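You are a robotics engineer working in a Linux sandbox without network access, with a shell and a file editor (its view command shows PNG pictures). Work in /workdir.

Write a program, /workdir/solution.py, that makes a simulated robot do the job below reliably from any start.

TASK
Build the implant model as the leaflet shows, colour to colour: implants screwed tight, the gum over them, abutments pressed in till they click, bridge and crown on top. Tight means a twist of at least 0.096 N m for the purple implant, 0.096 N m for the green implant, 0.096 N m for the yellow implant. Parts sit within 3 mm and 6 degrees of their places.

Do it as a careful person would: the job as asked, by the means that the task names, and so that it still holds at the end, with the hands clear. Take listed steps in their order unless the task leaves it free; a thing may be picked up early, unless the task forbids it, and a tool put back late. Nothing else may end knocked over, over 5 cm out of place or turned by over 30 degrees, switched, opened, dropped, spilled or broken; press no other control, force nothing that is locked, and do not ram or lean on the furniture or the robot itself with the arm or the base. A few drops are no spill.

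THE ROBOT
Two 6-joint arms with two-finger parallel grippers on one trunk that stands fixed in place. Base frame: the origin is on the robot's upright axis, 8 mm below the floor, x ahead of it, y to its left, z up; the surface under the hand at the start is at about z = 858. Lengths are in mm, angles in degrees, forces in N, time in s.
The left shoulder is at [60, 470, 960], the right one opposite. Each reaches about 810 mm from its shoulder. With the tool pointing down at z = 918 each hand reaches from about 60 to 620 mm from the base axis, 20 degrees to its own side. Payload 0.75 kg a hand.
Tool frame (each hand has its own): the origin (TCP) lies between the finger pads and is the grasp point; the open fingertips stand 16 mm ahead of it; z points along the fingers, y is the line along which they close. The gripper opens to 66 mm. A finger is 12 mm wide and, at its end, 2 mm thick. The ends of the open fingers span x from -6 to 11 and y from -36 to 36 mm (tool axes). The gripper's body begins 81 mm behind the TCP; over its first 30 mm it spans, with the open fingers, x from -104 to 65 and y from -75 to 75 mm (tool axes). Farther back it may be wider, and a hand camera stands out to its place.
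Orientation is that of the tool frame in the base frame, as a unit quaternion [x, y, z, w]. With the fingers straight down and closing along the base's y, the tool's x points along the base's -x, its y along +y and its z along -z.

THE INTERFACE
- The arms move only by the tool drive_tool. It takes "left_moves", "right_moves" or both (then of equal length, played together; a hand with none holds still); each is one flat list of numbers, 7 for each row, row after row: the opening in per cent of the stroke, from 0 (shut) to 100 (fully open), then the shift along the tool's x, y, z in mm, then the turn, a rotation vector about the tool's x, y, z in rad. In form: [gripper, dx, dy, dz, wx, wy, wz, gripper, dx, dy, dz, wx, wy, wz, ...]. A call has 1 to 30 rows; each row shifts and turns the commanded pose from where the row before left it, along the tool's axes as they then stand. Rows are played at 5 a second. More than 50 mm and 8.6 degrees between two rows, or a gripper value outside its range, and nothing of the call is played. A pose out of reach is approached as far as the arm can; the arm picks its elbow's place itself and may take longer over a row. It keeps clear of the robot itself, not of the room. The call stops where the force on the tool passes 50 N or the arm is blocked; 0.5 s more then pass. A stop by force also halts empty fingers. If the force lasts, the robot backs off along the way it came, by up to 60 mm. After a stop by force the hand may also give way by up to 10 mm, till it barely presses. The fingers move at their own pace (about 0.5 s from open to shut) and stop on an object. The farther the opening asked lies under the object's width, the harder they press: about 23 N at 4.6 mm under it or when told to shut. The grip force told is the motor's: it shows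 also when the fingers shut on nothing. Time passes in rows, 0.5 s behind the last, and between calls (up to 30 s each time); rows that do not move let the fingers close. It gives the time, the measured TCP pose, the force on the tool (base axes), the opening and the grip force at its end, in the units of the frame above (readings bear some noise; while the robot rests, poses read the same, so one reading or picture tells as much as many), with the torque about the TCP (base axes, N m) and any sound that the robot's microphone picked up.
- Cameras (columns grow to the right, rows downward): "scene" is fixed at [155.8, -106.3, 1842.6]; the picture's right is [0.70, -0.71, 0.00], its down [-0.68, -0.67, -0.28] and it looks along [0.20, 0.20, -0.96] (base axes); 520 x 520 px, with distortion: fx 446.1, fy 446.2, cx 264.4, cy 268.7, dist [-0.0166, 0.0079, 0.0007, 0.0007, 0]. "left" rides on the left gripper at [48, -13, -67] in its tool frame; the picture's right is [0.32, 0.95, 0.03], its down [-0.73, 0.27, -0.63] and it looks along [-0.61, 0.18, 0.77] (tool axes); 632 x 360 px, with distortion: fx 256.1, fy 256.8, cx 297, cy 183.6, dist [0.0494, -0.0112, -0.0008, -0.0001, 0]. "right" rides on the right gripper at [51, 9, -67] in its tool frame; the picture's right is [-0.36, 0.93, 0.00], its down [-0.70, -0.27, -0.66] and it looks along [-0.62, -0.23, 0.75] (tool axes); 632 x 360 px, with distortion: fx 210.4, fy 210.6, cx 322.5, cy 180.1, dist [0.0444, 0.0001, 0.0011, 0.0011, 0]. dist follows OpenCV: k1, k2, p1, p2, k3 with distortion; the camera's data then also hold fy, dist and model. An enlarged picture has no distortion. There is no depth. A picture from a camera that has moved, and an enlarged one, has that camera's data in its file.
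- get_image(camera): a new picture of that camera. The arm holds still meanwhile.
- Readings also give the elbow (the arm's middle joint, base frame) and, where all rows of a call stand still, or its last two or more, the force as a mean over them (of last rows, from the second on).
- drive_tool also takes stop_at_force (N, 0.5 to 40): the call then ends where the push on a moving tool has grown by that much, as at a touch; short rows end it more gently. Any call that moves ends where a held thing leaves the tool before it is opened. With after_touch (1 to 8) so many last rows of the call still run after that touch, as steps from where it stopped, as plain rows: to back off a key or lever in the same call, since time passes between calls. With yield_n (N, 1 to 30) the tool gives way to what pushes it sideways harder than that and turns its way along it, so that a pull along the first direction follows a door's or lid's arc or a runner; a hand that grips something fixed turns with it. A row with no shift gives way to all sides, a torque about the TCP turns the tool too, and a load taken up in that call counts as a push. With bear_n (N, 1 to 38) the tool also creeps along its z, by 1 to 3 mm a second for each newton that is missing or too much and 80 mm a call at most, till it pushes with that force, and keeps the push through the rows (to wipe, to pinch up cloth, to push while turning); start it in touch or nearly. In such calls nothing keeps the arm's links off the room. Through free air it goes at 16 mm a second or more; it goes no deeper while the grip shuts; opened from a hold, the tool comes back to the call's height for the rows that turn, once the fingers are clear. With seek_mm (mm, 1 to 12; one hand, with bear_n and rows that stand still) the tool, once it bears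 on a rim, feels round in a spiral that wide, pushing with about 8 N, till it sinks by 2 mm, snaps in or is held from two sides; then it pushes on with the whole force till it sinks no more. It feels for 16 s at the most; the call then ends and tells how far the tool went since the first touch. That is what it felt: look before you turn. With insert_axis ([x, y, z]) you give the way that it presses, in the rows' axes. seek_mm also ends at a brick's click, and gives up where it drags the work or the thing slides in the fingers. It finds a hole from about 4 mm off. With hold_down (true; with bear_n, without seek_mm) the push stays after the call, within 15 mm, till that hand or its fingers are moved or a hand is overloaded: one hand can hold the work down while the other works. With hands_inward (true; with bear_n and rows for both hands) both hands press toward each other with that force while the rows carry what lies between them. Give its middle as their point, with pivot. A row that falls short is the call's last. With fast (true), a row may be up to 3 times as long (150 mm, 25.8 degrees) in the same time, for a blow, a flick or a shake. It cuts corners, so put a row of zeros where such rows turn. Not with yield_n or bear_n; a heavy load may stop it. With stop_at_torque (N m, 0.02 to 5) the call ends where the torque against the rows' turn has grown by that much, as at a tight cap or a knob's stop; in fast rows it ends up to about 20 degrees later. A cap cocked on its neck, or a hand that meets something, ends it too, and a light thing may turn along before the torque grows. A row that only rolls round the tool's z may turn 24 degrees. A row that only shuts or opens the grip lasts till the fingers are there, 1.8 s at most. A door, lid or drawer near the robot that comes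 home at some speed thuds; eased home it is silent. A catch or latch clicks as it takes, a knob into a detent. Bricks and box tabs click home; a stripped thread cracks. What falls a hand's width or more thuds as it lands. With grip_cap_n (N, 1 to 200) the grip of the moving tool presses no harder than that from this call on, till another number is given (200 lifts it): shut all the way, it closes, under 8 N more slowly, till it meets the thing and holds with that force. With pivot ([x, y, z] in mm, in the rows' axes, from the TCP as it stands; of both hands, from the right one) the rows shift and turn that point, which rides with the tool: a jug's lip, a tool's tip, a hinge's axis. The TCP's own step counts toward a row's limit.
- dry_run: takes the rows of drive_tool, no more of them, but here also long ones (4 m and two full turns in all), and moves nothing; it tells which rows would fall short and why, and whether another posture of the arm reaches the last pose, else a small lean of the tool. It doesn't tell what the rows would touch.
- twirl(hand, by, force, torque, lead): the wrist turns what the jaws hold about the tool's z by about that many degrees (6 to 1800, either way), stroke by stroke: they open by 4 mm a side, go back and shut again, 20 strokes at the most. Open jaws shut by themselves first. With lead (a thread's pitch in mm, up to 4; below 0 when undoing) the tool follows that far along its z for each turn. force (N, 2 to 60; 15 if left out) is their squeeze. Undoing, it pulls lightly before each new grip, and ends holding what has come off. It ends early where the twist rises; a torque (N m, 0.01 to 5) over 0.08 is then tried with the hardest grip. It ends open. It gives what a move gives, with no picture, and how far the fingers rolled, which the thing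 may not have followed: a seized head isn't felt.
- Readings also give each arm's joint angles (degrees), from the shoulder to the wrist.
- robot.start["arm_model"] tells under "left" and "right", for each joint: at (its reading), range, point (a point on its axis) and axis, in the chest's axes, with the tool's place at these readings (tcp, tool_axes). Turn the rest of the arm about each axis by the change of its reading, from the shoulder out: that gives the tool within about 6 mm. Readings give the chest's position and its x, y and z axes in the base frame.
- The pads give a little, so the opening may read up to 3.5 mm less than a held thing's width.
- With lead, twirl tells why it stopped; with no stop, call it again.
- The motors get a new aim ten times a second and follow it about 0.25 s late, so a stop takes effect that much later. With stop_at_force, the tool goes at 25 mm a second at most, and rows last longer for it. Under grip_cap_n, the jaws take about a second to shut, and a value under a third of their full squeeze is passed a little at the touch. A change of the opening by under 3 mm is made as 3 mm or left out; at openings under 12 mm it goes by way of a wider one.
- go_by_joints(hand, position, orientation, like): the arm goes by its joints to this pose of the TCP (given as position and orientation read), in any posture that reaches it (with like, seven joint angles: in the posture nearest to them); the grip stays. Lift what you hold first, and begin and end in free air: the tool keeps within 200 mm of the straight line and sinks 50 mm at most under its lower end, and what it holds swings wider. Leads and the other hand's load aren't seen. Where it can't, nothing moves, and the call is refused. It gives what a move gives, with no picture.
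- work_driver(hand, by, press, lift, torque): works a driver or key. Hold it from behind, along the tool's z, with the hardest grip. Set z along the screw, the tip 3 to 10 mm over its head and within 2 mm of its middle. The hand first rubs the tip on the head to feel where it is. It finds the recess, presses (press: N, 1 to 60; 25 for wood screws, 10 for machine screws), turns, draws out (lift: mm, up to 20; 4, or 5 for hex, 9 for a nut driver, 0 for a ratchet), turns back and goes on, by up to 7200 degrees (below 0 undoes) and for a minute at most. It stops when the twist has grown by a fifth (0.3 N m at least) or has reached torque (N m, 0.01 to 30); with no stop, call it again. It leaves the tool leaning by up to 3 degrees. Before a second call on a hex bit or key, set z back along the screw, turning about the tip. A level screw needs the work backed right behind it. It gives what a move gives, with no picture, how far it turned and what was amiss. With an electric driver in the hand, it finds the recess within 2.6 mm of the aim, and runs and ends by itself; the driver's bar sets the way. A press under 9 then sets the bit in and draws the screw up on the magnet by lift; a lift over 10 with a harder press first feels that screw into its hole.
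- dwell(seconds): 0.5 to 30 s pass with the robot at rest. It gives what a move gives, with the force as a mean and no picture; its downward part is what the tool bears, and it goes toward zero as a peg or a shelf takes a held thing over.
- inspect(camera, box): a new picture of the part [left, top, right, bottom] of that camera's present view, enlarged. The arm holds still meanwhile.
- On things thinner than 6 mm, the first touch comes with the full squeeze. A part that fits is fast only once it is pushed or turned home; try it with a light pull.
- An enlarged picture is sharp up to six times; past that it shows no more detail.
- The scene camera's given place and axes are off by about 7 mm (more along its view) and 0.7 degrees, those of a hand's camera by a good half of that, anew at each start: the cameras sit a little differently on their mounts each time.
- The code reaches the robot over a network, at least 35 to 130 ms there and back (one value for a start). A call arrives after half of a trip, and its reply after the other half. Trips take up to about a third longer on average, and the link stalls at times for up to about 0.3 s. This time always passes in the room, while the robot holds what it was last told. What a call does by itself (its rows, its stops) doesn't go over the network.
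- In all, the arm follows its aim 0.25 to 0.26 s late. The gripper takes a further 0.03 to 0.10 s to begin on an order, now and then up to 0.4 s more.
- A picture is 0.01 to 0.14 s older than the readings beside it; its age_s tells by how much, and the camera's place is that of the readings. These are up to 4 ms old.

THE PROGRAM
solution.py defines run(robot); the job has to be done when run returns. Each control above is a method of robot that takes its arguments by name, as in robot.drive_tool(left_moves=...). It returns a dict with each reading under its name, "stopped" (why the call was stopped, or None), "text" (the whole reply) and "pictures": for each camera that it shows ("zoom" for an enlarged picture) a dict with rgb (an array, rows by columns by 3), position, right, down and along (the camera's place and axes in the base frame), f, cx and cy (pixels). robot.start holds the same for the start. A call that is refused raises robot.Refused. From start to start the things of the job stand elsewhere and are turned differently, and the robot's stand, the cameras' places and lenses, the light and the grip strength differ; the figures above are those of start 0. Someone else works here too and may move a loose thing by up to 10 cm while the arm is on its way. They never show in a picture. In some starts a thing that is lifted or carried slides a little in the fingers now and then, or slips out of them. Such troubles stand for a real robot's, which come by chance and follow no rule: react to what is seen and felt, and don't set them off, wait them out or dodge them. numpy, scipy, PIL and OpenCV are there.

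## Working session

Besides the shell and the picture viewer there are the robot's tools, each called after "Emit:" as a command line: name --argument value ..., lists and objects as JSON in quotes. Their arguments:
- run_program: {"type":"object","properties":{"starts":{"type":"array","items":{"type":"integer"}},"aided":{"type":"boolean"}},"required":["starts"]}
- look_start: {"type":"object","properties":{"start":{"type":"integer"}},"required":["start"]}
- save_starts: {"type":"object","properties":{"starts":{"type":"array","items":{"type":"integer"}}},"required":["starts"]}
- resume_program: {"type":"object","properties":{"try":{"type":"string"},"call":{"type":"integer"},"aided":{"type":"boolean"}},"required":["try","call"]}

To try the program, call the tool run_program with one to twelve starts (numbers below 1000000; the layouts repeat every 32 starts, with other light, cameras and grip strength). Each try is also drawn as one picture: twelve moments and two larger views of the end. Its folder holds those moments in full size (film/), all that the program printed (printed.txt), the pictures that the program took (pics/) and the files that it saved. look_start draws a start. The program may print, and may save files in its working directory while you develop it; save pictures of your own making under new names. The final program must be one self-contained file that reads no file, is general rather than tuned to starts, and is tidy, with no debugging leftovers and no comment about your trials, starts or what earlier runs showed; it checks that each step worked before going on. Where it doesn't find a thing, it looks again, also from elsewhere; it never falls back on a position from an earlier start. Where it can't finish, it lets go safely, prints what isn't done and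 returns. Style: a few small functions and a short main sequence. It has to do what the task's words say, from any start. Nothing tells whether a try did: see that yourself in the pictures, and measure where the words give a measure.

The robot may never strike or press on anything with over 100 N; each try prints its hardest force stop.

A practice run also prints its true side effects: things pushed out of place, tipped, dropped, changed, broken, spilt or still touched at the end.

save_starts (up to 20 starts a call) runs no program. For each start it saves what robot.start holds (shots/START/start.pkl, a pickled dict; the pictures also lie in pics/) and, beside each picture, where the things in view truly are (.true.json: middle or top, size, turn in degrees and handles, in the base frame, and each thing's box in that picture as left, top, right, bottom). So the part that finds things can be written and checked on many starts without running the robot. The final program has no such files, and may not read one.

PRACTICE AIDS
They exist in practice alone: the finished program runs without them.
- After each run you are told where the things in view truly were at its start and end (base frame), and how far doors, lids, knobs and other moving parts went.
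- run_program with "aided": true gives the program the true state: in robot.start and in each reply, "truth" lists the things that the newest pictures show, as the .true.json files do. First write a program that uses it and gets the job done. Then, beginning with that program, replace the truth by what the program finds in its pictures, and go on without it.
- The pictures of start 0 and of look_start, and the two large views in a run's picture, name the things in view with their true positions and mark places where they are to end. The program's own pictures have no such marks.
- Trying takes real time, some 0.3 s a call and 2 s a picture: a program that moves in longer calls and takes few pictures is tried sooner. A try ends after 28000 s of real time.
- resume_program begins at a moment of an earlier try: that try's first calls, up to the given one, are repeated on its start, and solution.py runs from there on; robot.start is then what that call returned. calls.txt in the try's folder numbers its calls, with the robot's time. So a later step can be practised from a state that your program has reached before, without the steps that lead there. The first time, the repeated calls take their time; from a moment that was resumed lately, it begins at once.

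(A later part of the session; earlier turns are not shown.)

View /workdir/tmp/m0.png

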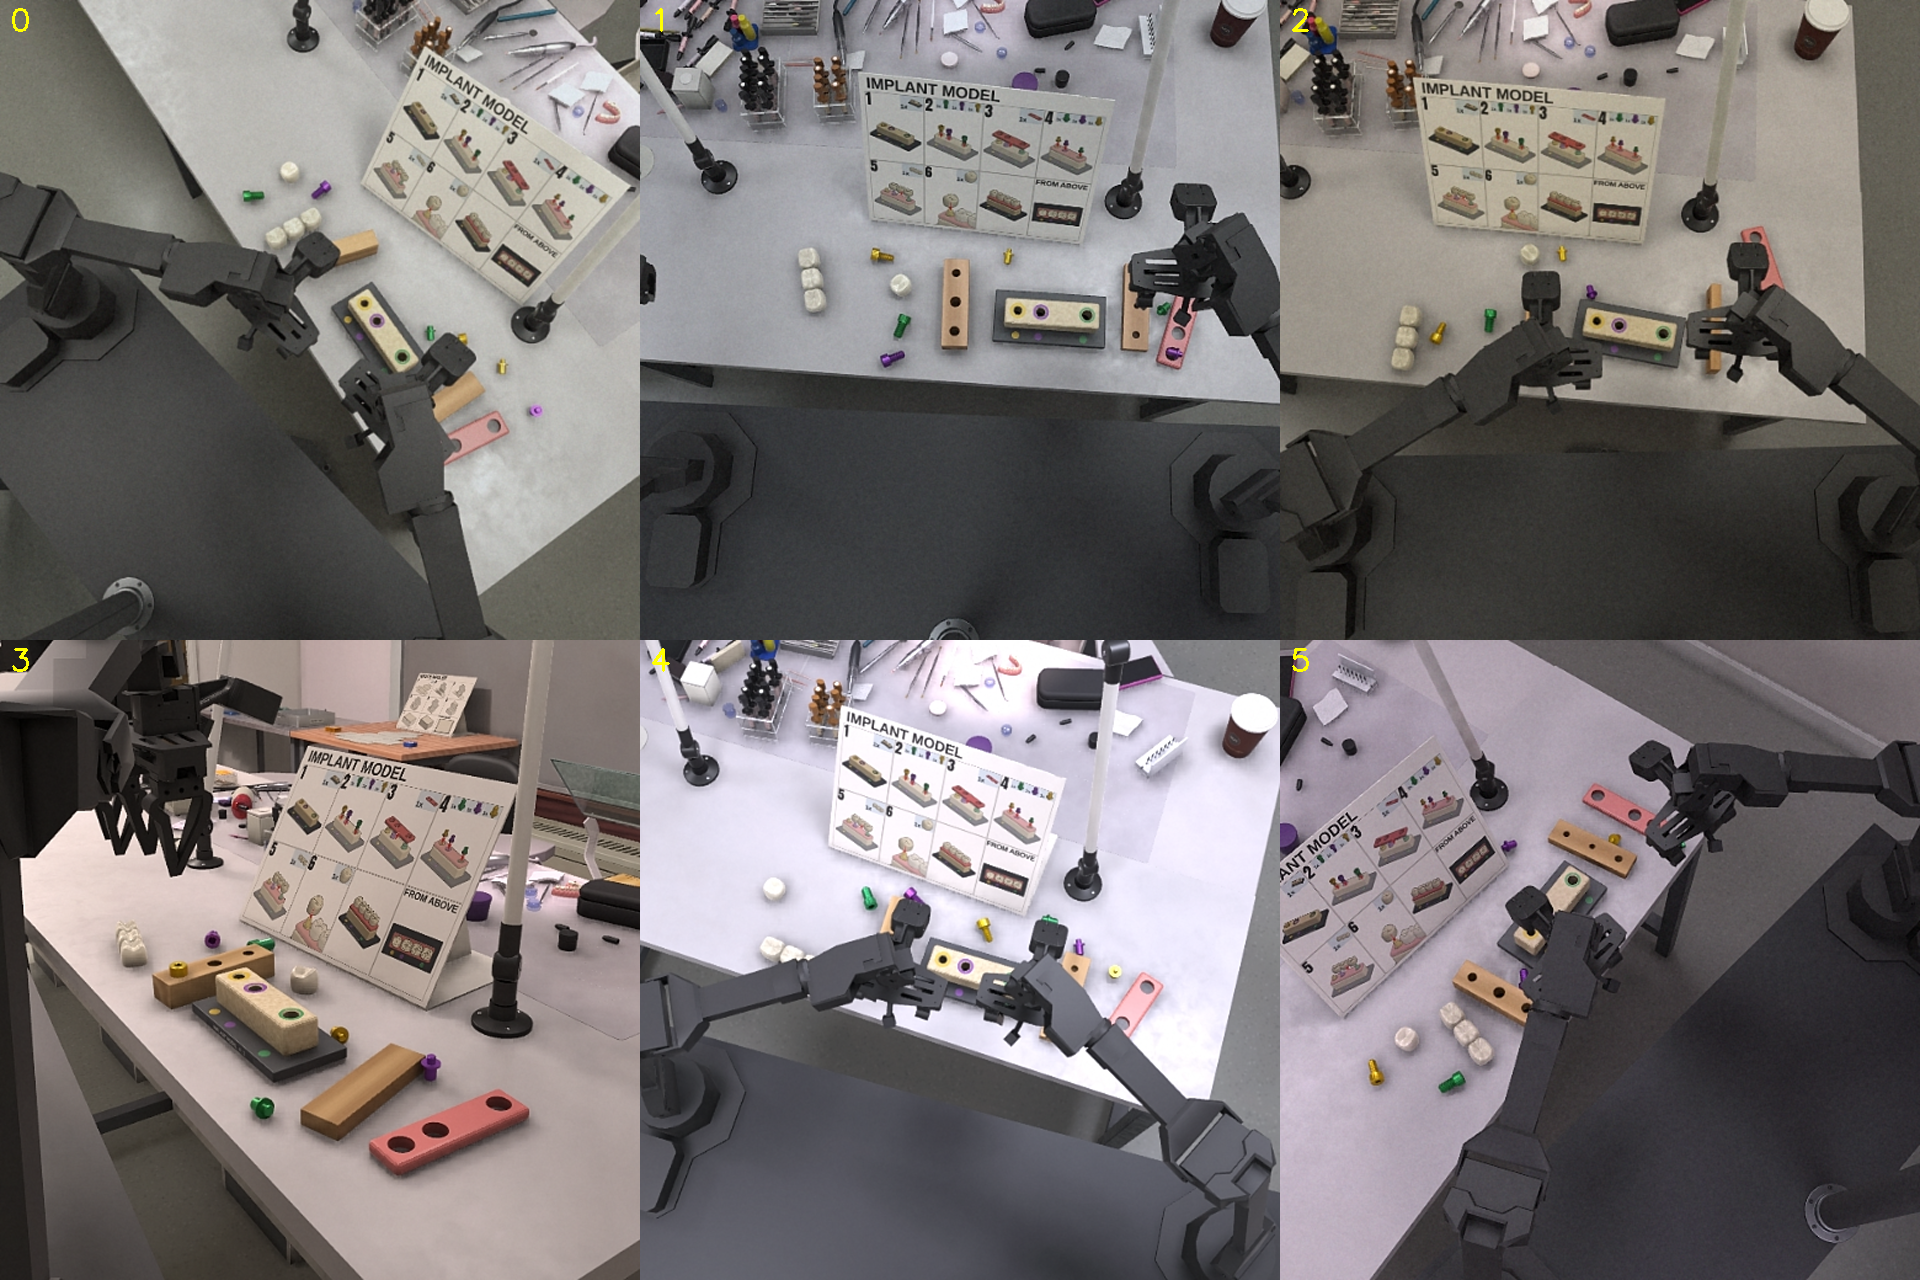

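View /workdir/tmp/m6.png

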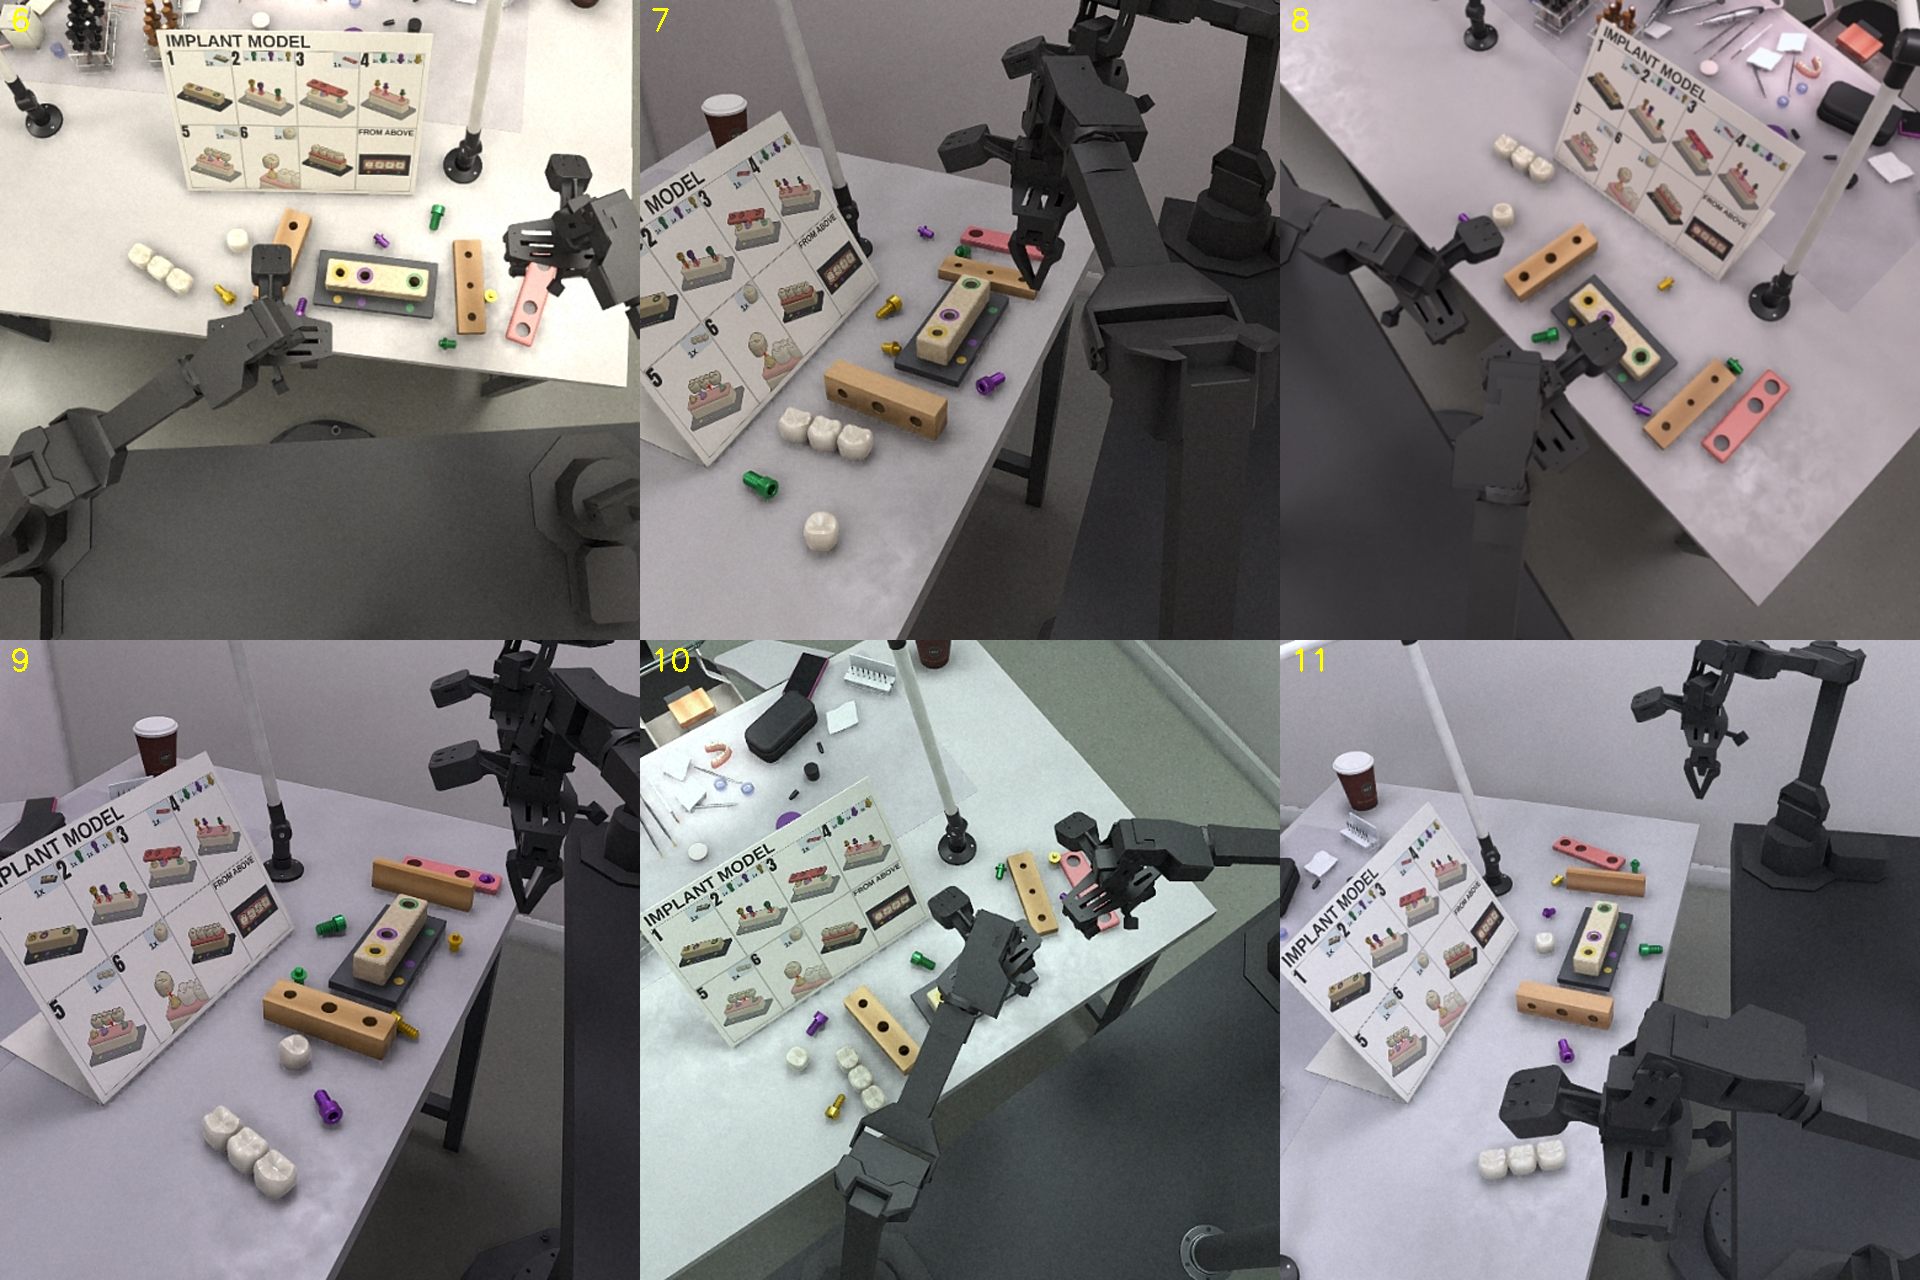

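View /workdir/tmp/m12.png

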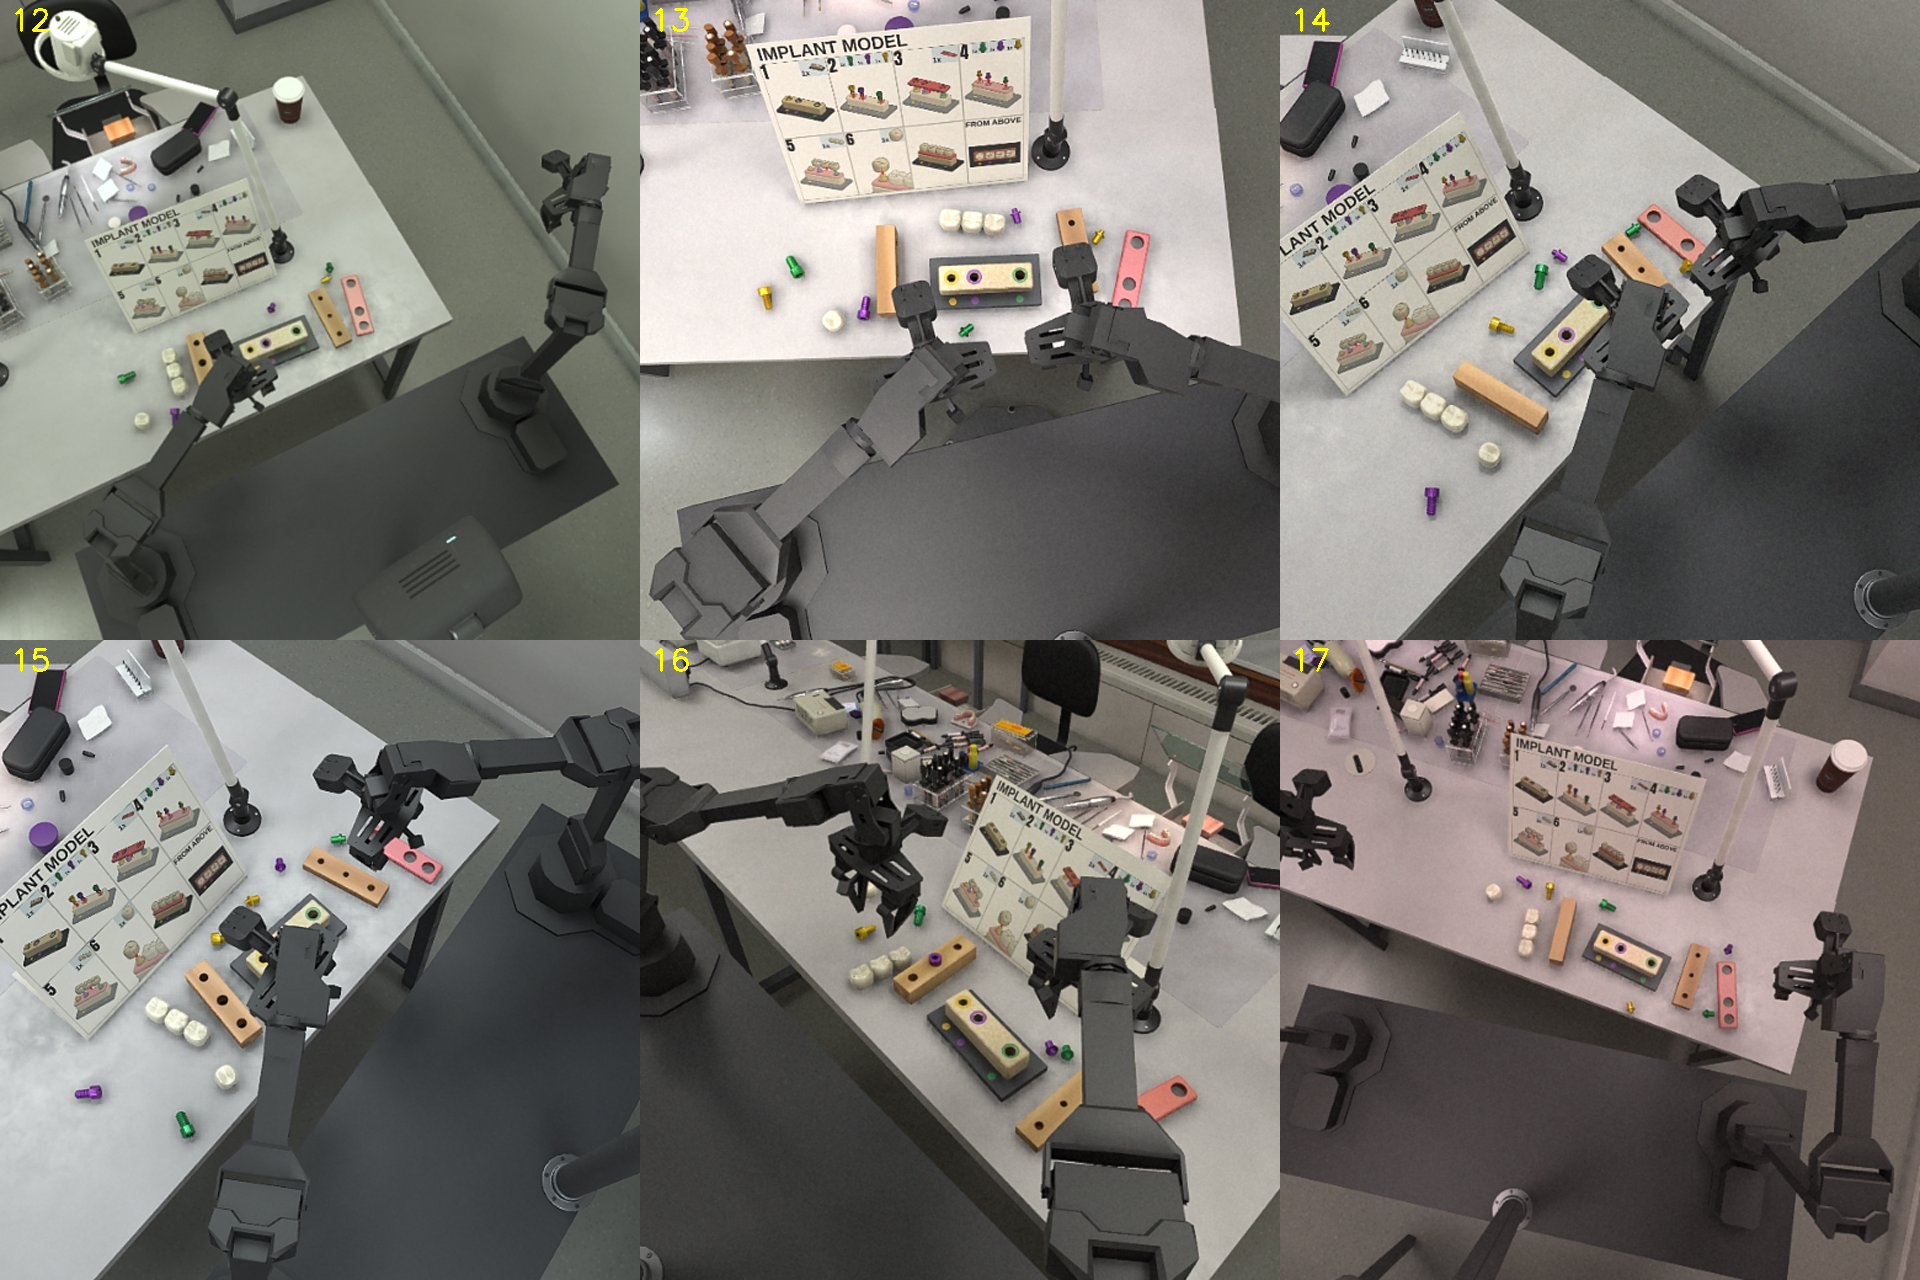

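```bash
cd /workdir; cat > solution.py <<'E'
import numpy as np, cv2, os, time, pickle
def run(robot):
    print(os.getcwd(), os.listdir('.'))
    print([k for k in robot.start])
    print([a for a in dir(robot) if not a.startswith('_')])
    tr=robot.start['truth']
    print(tr)
    things = tr if isinstance(tr,list) else tr.get('things', tr)
    boxes={'leaf1':[0,90,130,250],'leaf2':[100,90,240,230],'leaf3':[20,250,150,380],'leaf4':[120,170,240,300],
      'jaw':[260,195,375,310],'bridge':[155,365,255,465],'pimp':[240,355,290,405],'crown':[215,310,265,360],'gimp':[243,205,293,255],
      'gab':[220,250,265,295],'yab':[348,222,392,266],'gum':[310,160,420,230],'yimp':[305,290,350,335]}
    for k,b in boxes.items():
        t=time.time()
        r=robot.inspect(camera='scene',box=b)
        p=r['pictures']['zoom']
        print(k,time.time()-t,{a:(v if a!='rgb' else v.shape) for a,v in p.items()})
        cv2.imwrite(f'z_{k}.png',p['rgb'][:,:,::-1])
    print(r['text']); print(r.keys())
E
```

```text
(no output)
```

Emit:
run_program --starts '[9]' --aided true

```text
start 9: the program ran to its end; ended at 2 s after 13 calls; force stops 0; side effects: none; picture: runs/004_start9/film.png
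truly, at the start (base frame, mm): gum mask middle [376.0, -290.0, 855.0], turned -8.0 degrees; single crown middle [501.0, 162.0, 863.0], turned 143.0 degrees; dental bridge middle [506.0, 310.0, 863.0], turned 151.0 degrees; purple implant middle [446.0, 226.0, 858.0], turned -121.0 degrees; green implant middle [525.0, -96.0, 858.0], turned 73.0 degrees; yellow implant middle [387.0, 83.0, 857.0], turned 112.0 degrees; green abutment middle [535.0, 32.0, 862.0], turned 146.0 degrees; yellow abutment middle [346.0, -100.0, 862.0], turned -85.0 degrees; purple abutment middle [317.0, -282.0, 860.0], turned 88.0 degrees; abutment stand middle [412.0, -224.0, 871.0], turned -137.0 degrees; jawbone model middle [429.0, -60.0, 875.0], turned -101.0 degrees; implant stand middle [476.0, 99.0, 865.0], turned -101.0 degrees; end lamp lower arm middle [678.0, -223.0, 1125.0], turned to 0.0 degrees (shut -30.0, open 30.0); end lamp swivel middle [644.0, -238.0, 893.0], turned to 0.0 degrees (shut -70.0, open 70.0)
truly, at the end (base frame, mm): gum mask middle [376.0, -290.0, 855.0], turned -8.0 degrees; single crown middle [501.0, 162.0, 863.0], turned 143.0 degrees; dental bridge middle [506.0, 310.0, 863.0], turned 151.0 degrees; purple implant middle [446.0, 226.0, 858.0], turned -121.0 degrees; green implant middle [525.0, -96.0, 858.0], turned 73.0 degrees; yellow implant middle [387.0, 83.0, 857.0], turned 112.0 degrees; green abutment middle [535.0, 32.0, 862.0], turned 146.0 degrees; yellow abutment middle [346.0, -100.0, 862.0], turned -85.0 degrees; purple abutment middle [317.0, -282.0, 860.0], turned 88.0 degrees; abutment stand middle [412.0, -224.0, 871.0], turned -137.0 degrees; jawbone model middle [429.0, -60.0, 875.0], turned -101.0 degrees; implant stand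 middle [476.0, 99.0, 865.0], turned -101.0 degrees; end lamp lower arm middle [678.0, -223.0, 1125.0], turned to 0.0 degrees (shut -30.0, open 30.0); end lamp swivel middle [644.0, -238.0, 893.0], turned to 0.0 degrees (shut -70.0, open 70.0)
truly, parts that move: end lamp lower arm turns from -30 (shut) to 30 (open) degrees: 0 at the start, 0 to 0 on the way, 0 at the end; end lamp swivel turns from -70 (shut) to 70 (open) degrees: 0 at the start, 0 to 0 on the way, 0 at the end
69 , -0.6025]), 'f': 2656.9, 'cx': -19.3, 'cy': 223.4, 'age_s': 0.1, 'rgb': (520, 520, 3)}
bridge 0.4057955741882324 {'position': array([ 313.8,  733. , 1476.4]), 'right': array([-0.9635, -0.2678,  0.    ]), 'down': array([-0.1613,  0.5805, -0.7981]), 'along': array([ 0.2137, -0.769 , -0.6025]), 'f': 2984.5, 'cx': 519.9, 'cy': -611.1, 'age_s': 0.061, 'rgb': (520, 520, 3)}
pimp 0.39098215103149414 {'position': array([ 313.8,  733. , 1476.4]), 'right': array([-0.9635, -0.2678,  0.    ]), 'down': array([-0.1613,  0.5805, -0.7981]), 'along': array([ 0.2137, -0.769 , -0.6025]), 'f': 6052.4, 'cx': 164.0, 'cy': -1136.5, 'age_s': 0.058, 'rgb': (520, 520, 3)}
crown 0.4560863971710205 {'position': array([ 313.8,  733. , 1476.4]), 'right': array([-0.9635, -0.2678,  0.    ]), 'down': array([-0.1613,  0.5805, -0.7981]), 'along': array([ 0.2137, -0.769 , -0.6025]), 'f': 6105.7, 'cx': 422.7, 'cy': -678.7, 'age_s': 0.085, 'rgb': (520, 520, 3)}
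gimp 0.3971991539001465 {'position': array([ 313.8,  733. , 1476.4]), 'right': array([-0.9635, -0.2678,  0.    ]), 'down': array([-0.1613,  0.5805, -0.7981]), 'along': array([ 0.2137, -0.769 , -0.6025]), 'f': 6149.2, 'cx': 132.0, 'cy': 410.0, 'age_s': 0.056, 'rgb': (520, 520, 3)}
gab 0.3959505558013916 {'position': array([ 313.8,  733. , 1476.4]), 'right': array([-0.9635, -0.2678,  0.    ]), 'down': array([-0.1613,  0.5805, -0.7981]), 'along': array([ 0.2137, -0.769 , -0.6025]), 'f': 6828.4, 'cx': 412.2, 'cy': -64.7, 'age_s': 0.083, 'rgb': (520, 520, 3)}
yab 0.38532304763793945 {'position': array([ 313.8,  733. , 1476.4]), 'right': array([-0.9635, -0.2678,  0.    ]), 'down': array([-0.1613,  0.5805, -0.7981]), 'along': array([ 0.2137, -0.769 , -0.6025]), 'f': 6910.1, 'cx': -1081.6, 'cy': 265.1, 'age_s': 0.09, 'rgb': (520, 520, 3)}
gum 0.43633556365966797 {'position': array([ 313.8,  733. , 1476.4]), 'right': array([-0.9635, -0.2678,  0.    ]), 'down': array([-0.1613,  0.5805, -0.7981]), 'along': array([ 0.2137, -0.769 , -0.6025]), 'f': 2756.3, 'cx': -253.4, 'cy': 492.0, 'age_s': 0.107, 'rgb': (520, 520, 3)}
yimp 0.46352696418762207 {'position': array([ 313.8,  733. , 1476.4]), 'right': array([-0.9635, -0.2678,  0.    ]), 'down': array([-0.1613,  0.5805, -0.7981]), 'along': array([ 0.2137, -0.769 , -0.6025]), 'f': 6774.9, 'cx': -565.9, 'cy': -523.1, 'age_s': 0.078, 'rgb': (520, 520, 3)}
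11.46 times; it has an f, cx and cy of its own
dict_keys(['stopped', 'text', '11.46 times; it has an f, cx and cy of its own', 'truth', 'pictures'])
```

```bash
cd /workdir; ls runs/004_start9 runs/004_start9/*/ | head -70; head -c 2500 runs/004_start9/printed.txt; cat runs/004_start9/calls.txt | head -3; cat > mont.py <<'E'
import sys,cv2,numpy as np
def mont(files,out,cols=3,w=None,label=True):
    ims=[cv2.imread(f) if isinstance(f,str) else f for f in files]
    if w: ims=[cv2.resize(i,(w,int(i.shape[0]*w/i.shape[1])),interpolation=cv2.INTER_AREA if w<i.shape[1] else cv2.INTER_CUBIC) for i in ims]
    H=max(i.shape[0] for i in ims);W=max(i.shape[1] for i in ims)
    rows=(len(ims)+cols-1)//cols
    M=np.zeros((rows*H,cols*W,3),np.uint8)
    for k,i in enumerate(ims):
        i=i.copy()
        if label and isinstance(files[k],str): cv2.putText(i,files[k].split('/')[-1][:-4],(4,14),0,.5,(0,255,255),1)
        M[k//cols*H:k//cols*H+i.shape[0],k%cols*W:k%cols*W+i.shape[1]]=i
    cv2.imwrite(out,M)
if __name__=='__main__':
    mont(sys.argv[4:],sys.argv[1],int(sys.argv[2]),int(sys.argv[3]) or None)
E
cd runs/004_start9; python3 ../../mont.py ../../tmp/a.png 3 0 $(find . -name 'z_*' | grep -v leaf | sort);  python3 ../../mont.py ../../tmp/b.png 2 0 $(find . -name 'z_leaf*'|sort)
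```

```text
runs/004_start9:
calls.txt
film
film.png
pics
printed.txt
solution.py
z_bridge.png
z_crown.png
z_gab.png
z_gimp.png
z_gum.png
z_jaw.png
z_leaf1.png
z_leaf2.png
z_leaf3.png
z_leaf4.png
z_pimp.png
z_yab.png
z_yimp.png

runs/004_start9/film/:
00_0s.png
01_0s.png
02_0s.png
03_0s.png
04_0s.png
05_0s.png
06_2s.png
07_2s.png
08_2s.png
09_2s.png
10_2s.png
11_2s.png

runs/004_start9/pics/:
000_left.json
000_left.png
000_right.json
000_right.png
000_scene.json
000_scene.png
001_zoom.json
001_zoom.png
002_zoom.json
002_zoom.png
003_zoom.json
003_zoom.png
004_zoom.json
004_zoom.png
005_zoom.json
005_zoom.png
006_zoom.json
006_zoom.png
007_zoom.json
007_zoom.png
008_zoom.json
008_zoom.png
009_zoom.json
009_zoom.png
010_zoom.json
010_zoom.png
011_zoom.json
011_zoom.png
012_zoom.json
012_zoom.png
013_zoom.json
013_zoom.png
/workdir/runs/004_start9 ['.link', 'solution.py', 'printed.txt', 'pics']
['stopped', 'text', 'clock', 'left_position', 'left_orientation', 'left_contact_force', 'left_moment', 'left_gripper_width', 'left_grip_force', 'left_joint angles', 'left_elbow', 'right_position', 'right_orientation', 'right_contact_force', 'right_moment', 'right_gripper_width', 'right_grip_force', 'right_joint angles', 'right_elbow', 'chest position', 'chest axes', 'truth', 'pictures', 'arm_model']
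['Refused', 'start']
[{'name': 'gum mask', 'centre': [376.0, -290.0, 855.0], 'size': [165.0, 46.0, 14.0], 'yaw': -8.0, 'tilt': 0, 'foot_top_z': [848.0, 862.0]}, {'name': 'single crown', 'centre': [501.0, 162.0, 863.0], 'size': [36.0, 36.0, 32.0], 'yaw': 143.0, 'tilt': 0, 'foot_top_z': [848.0, 879.0]}, {'name': 'dental bridge', 'centre': [506.0, 310.0, 863.0], 'size': [121.0, 36.0, 32.0], 'yaw': 151.0, 'tilt': 0, 'foot_top_z': [848.0, 879.0]}, {'name': 'purple implant', 'centre': [446.0, 226.0, 858.0], 'size': [23.0, 23.0, 42.0], 'yaw': -121.0, 'tilt': 81, 'foot_top_z': [840.0, 876.0]}, {'name': 'green implant', 'centre': [525.0, -96.0, 858.0], 'size': [23.0, 23.0, 42.0], 'yaw': 73.0, 'tilt': 83, 'foot_top_z': [843.0, 873.0]}, {'name': 'yellow implant', 'centre': [387.0, 83.0, 857.0], 'size': [23.0, 23.0, 42.0], 'yaw': 112.0, 'tilt': 79, 'foot_top_z': [840.0, 875.0]}, {'name': 'green abutment', 'centre': [535.0, 32.0, 862.0], 'size': [21.0, 21.0, 29.0], 'yaw': 146.0, 'tilt': 180, 'foot_top_z': [848.0, 876.0]}, {'name': 'yellow abutment', 'centre': [346.0, -100.0, 862.0], 'size': [21.0, 21.0, 29.0], 'yaw': -85.0, 'tilt': 180, 'foot_top_z': [848.0, 876.0]}, {'name': 'purple abutment', 'centre': [317.0, -282.0, 860.0], 'size': [21.0, 21.0, 29.0], 'yaw': 88.0, 'tilt': 50, 'foot_top_z': [840.0, 880.0]}, {'name': 'abutment stand', 'centre': [412.0, -224.0, 871.0], 'size': [46.0, 161.0, 19.0], 'yaw': -137.0, 'tilt': 90, 'foot_top_z': [848.0, 894.0]}, {'name': 'jawbone model', 'centre': [429.0, -60.0, 875.0], 'size': [201.0, 96.0, 55.0], 'yaw': -101.0, 'tilt': 0, 'foot_top_z': [848.0, 902.0]}, {'name': 'implant stand', 'centre': [476.0, 99.0, 865.0], 'size': [46.0, 161.0, 34.0], 'yaw': -101.0, 'tilt': 0, 'foot_top_z': [848.0, 882.0]}, {'name': 'end lamp lower arm', 'centre': [678.0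, -223.0, 1125.0], 'moves': 'turns', 'axis': [0.41, -0.91, 0.0], 'pivot': [644.0, -238.0, 923.0], 'now': 0.0, 'shut_open': [-30.0, 30.0]}, {'name': 'end lamp swivel', 'centre': [644.0, -238.0, 893.0], 'moves': 'turns', 'a1 0.1 s inspect
2 0.2 s inspect
3 0.4 s inspect
```

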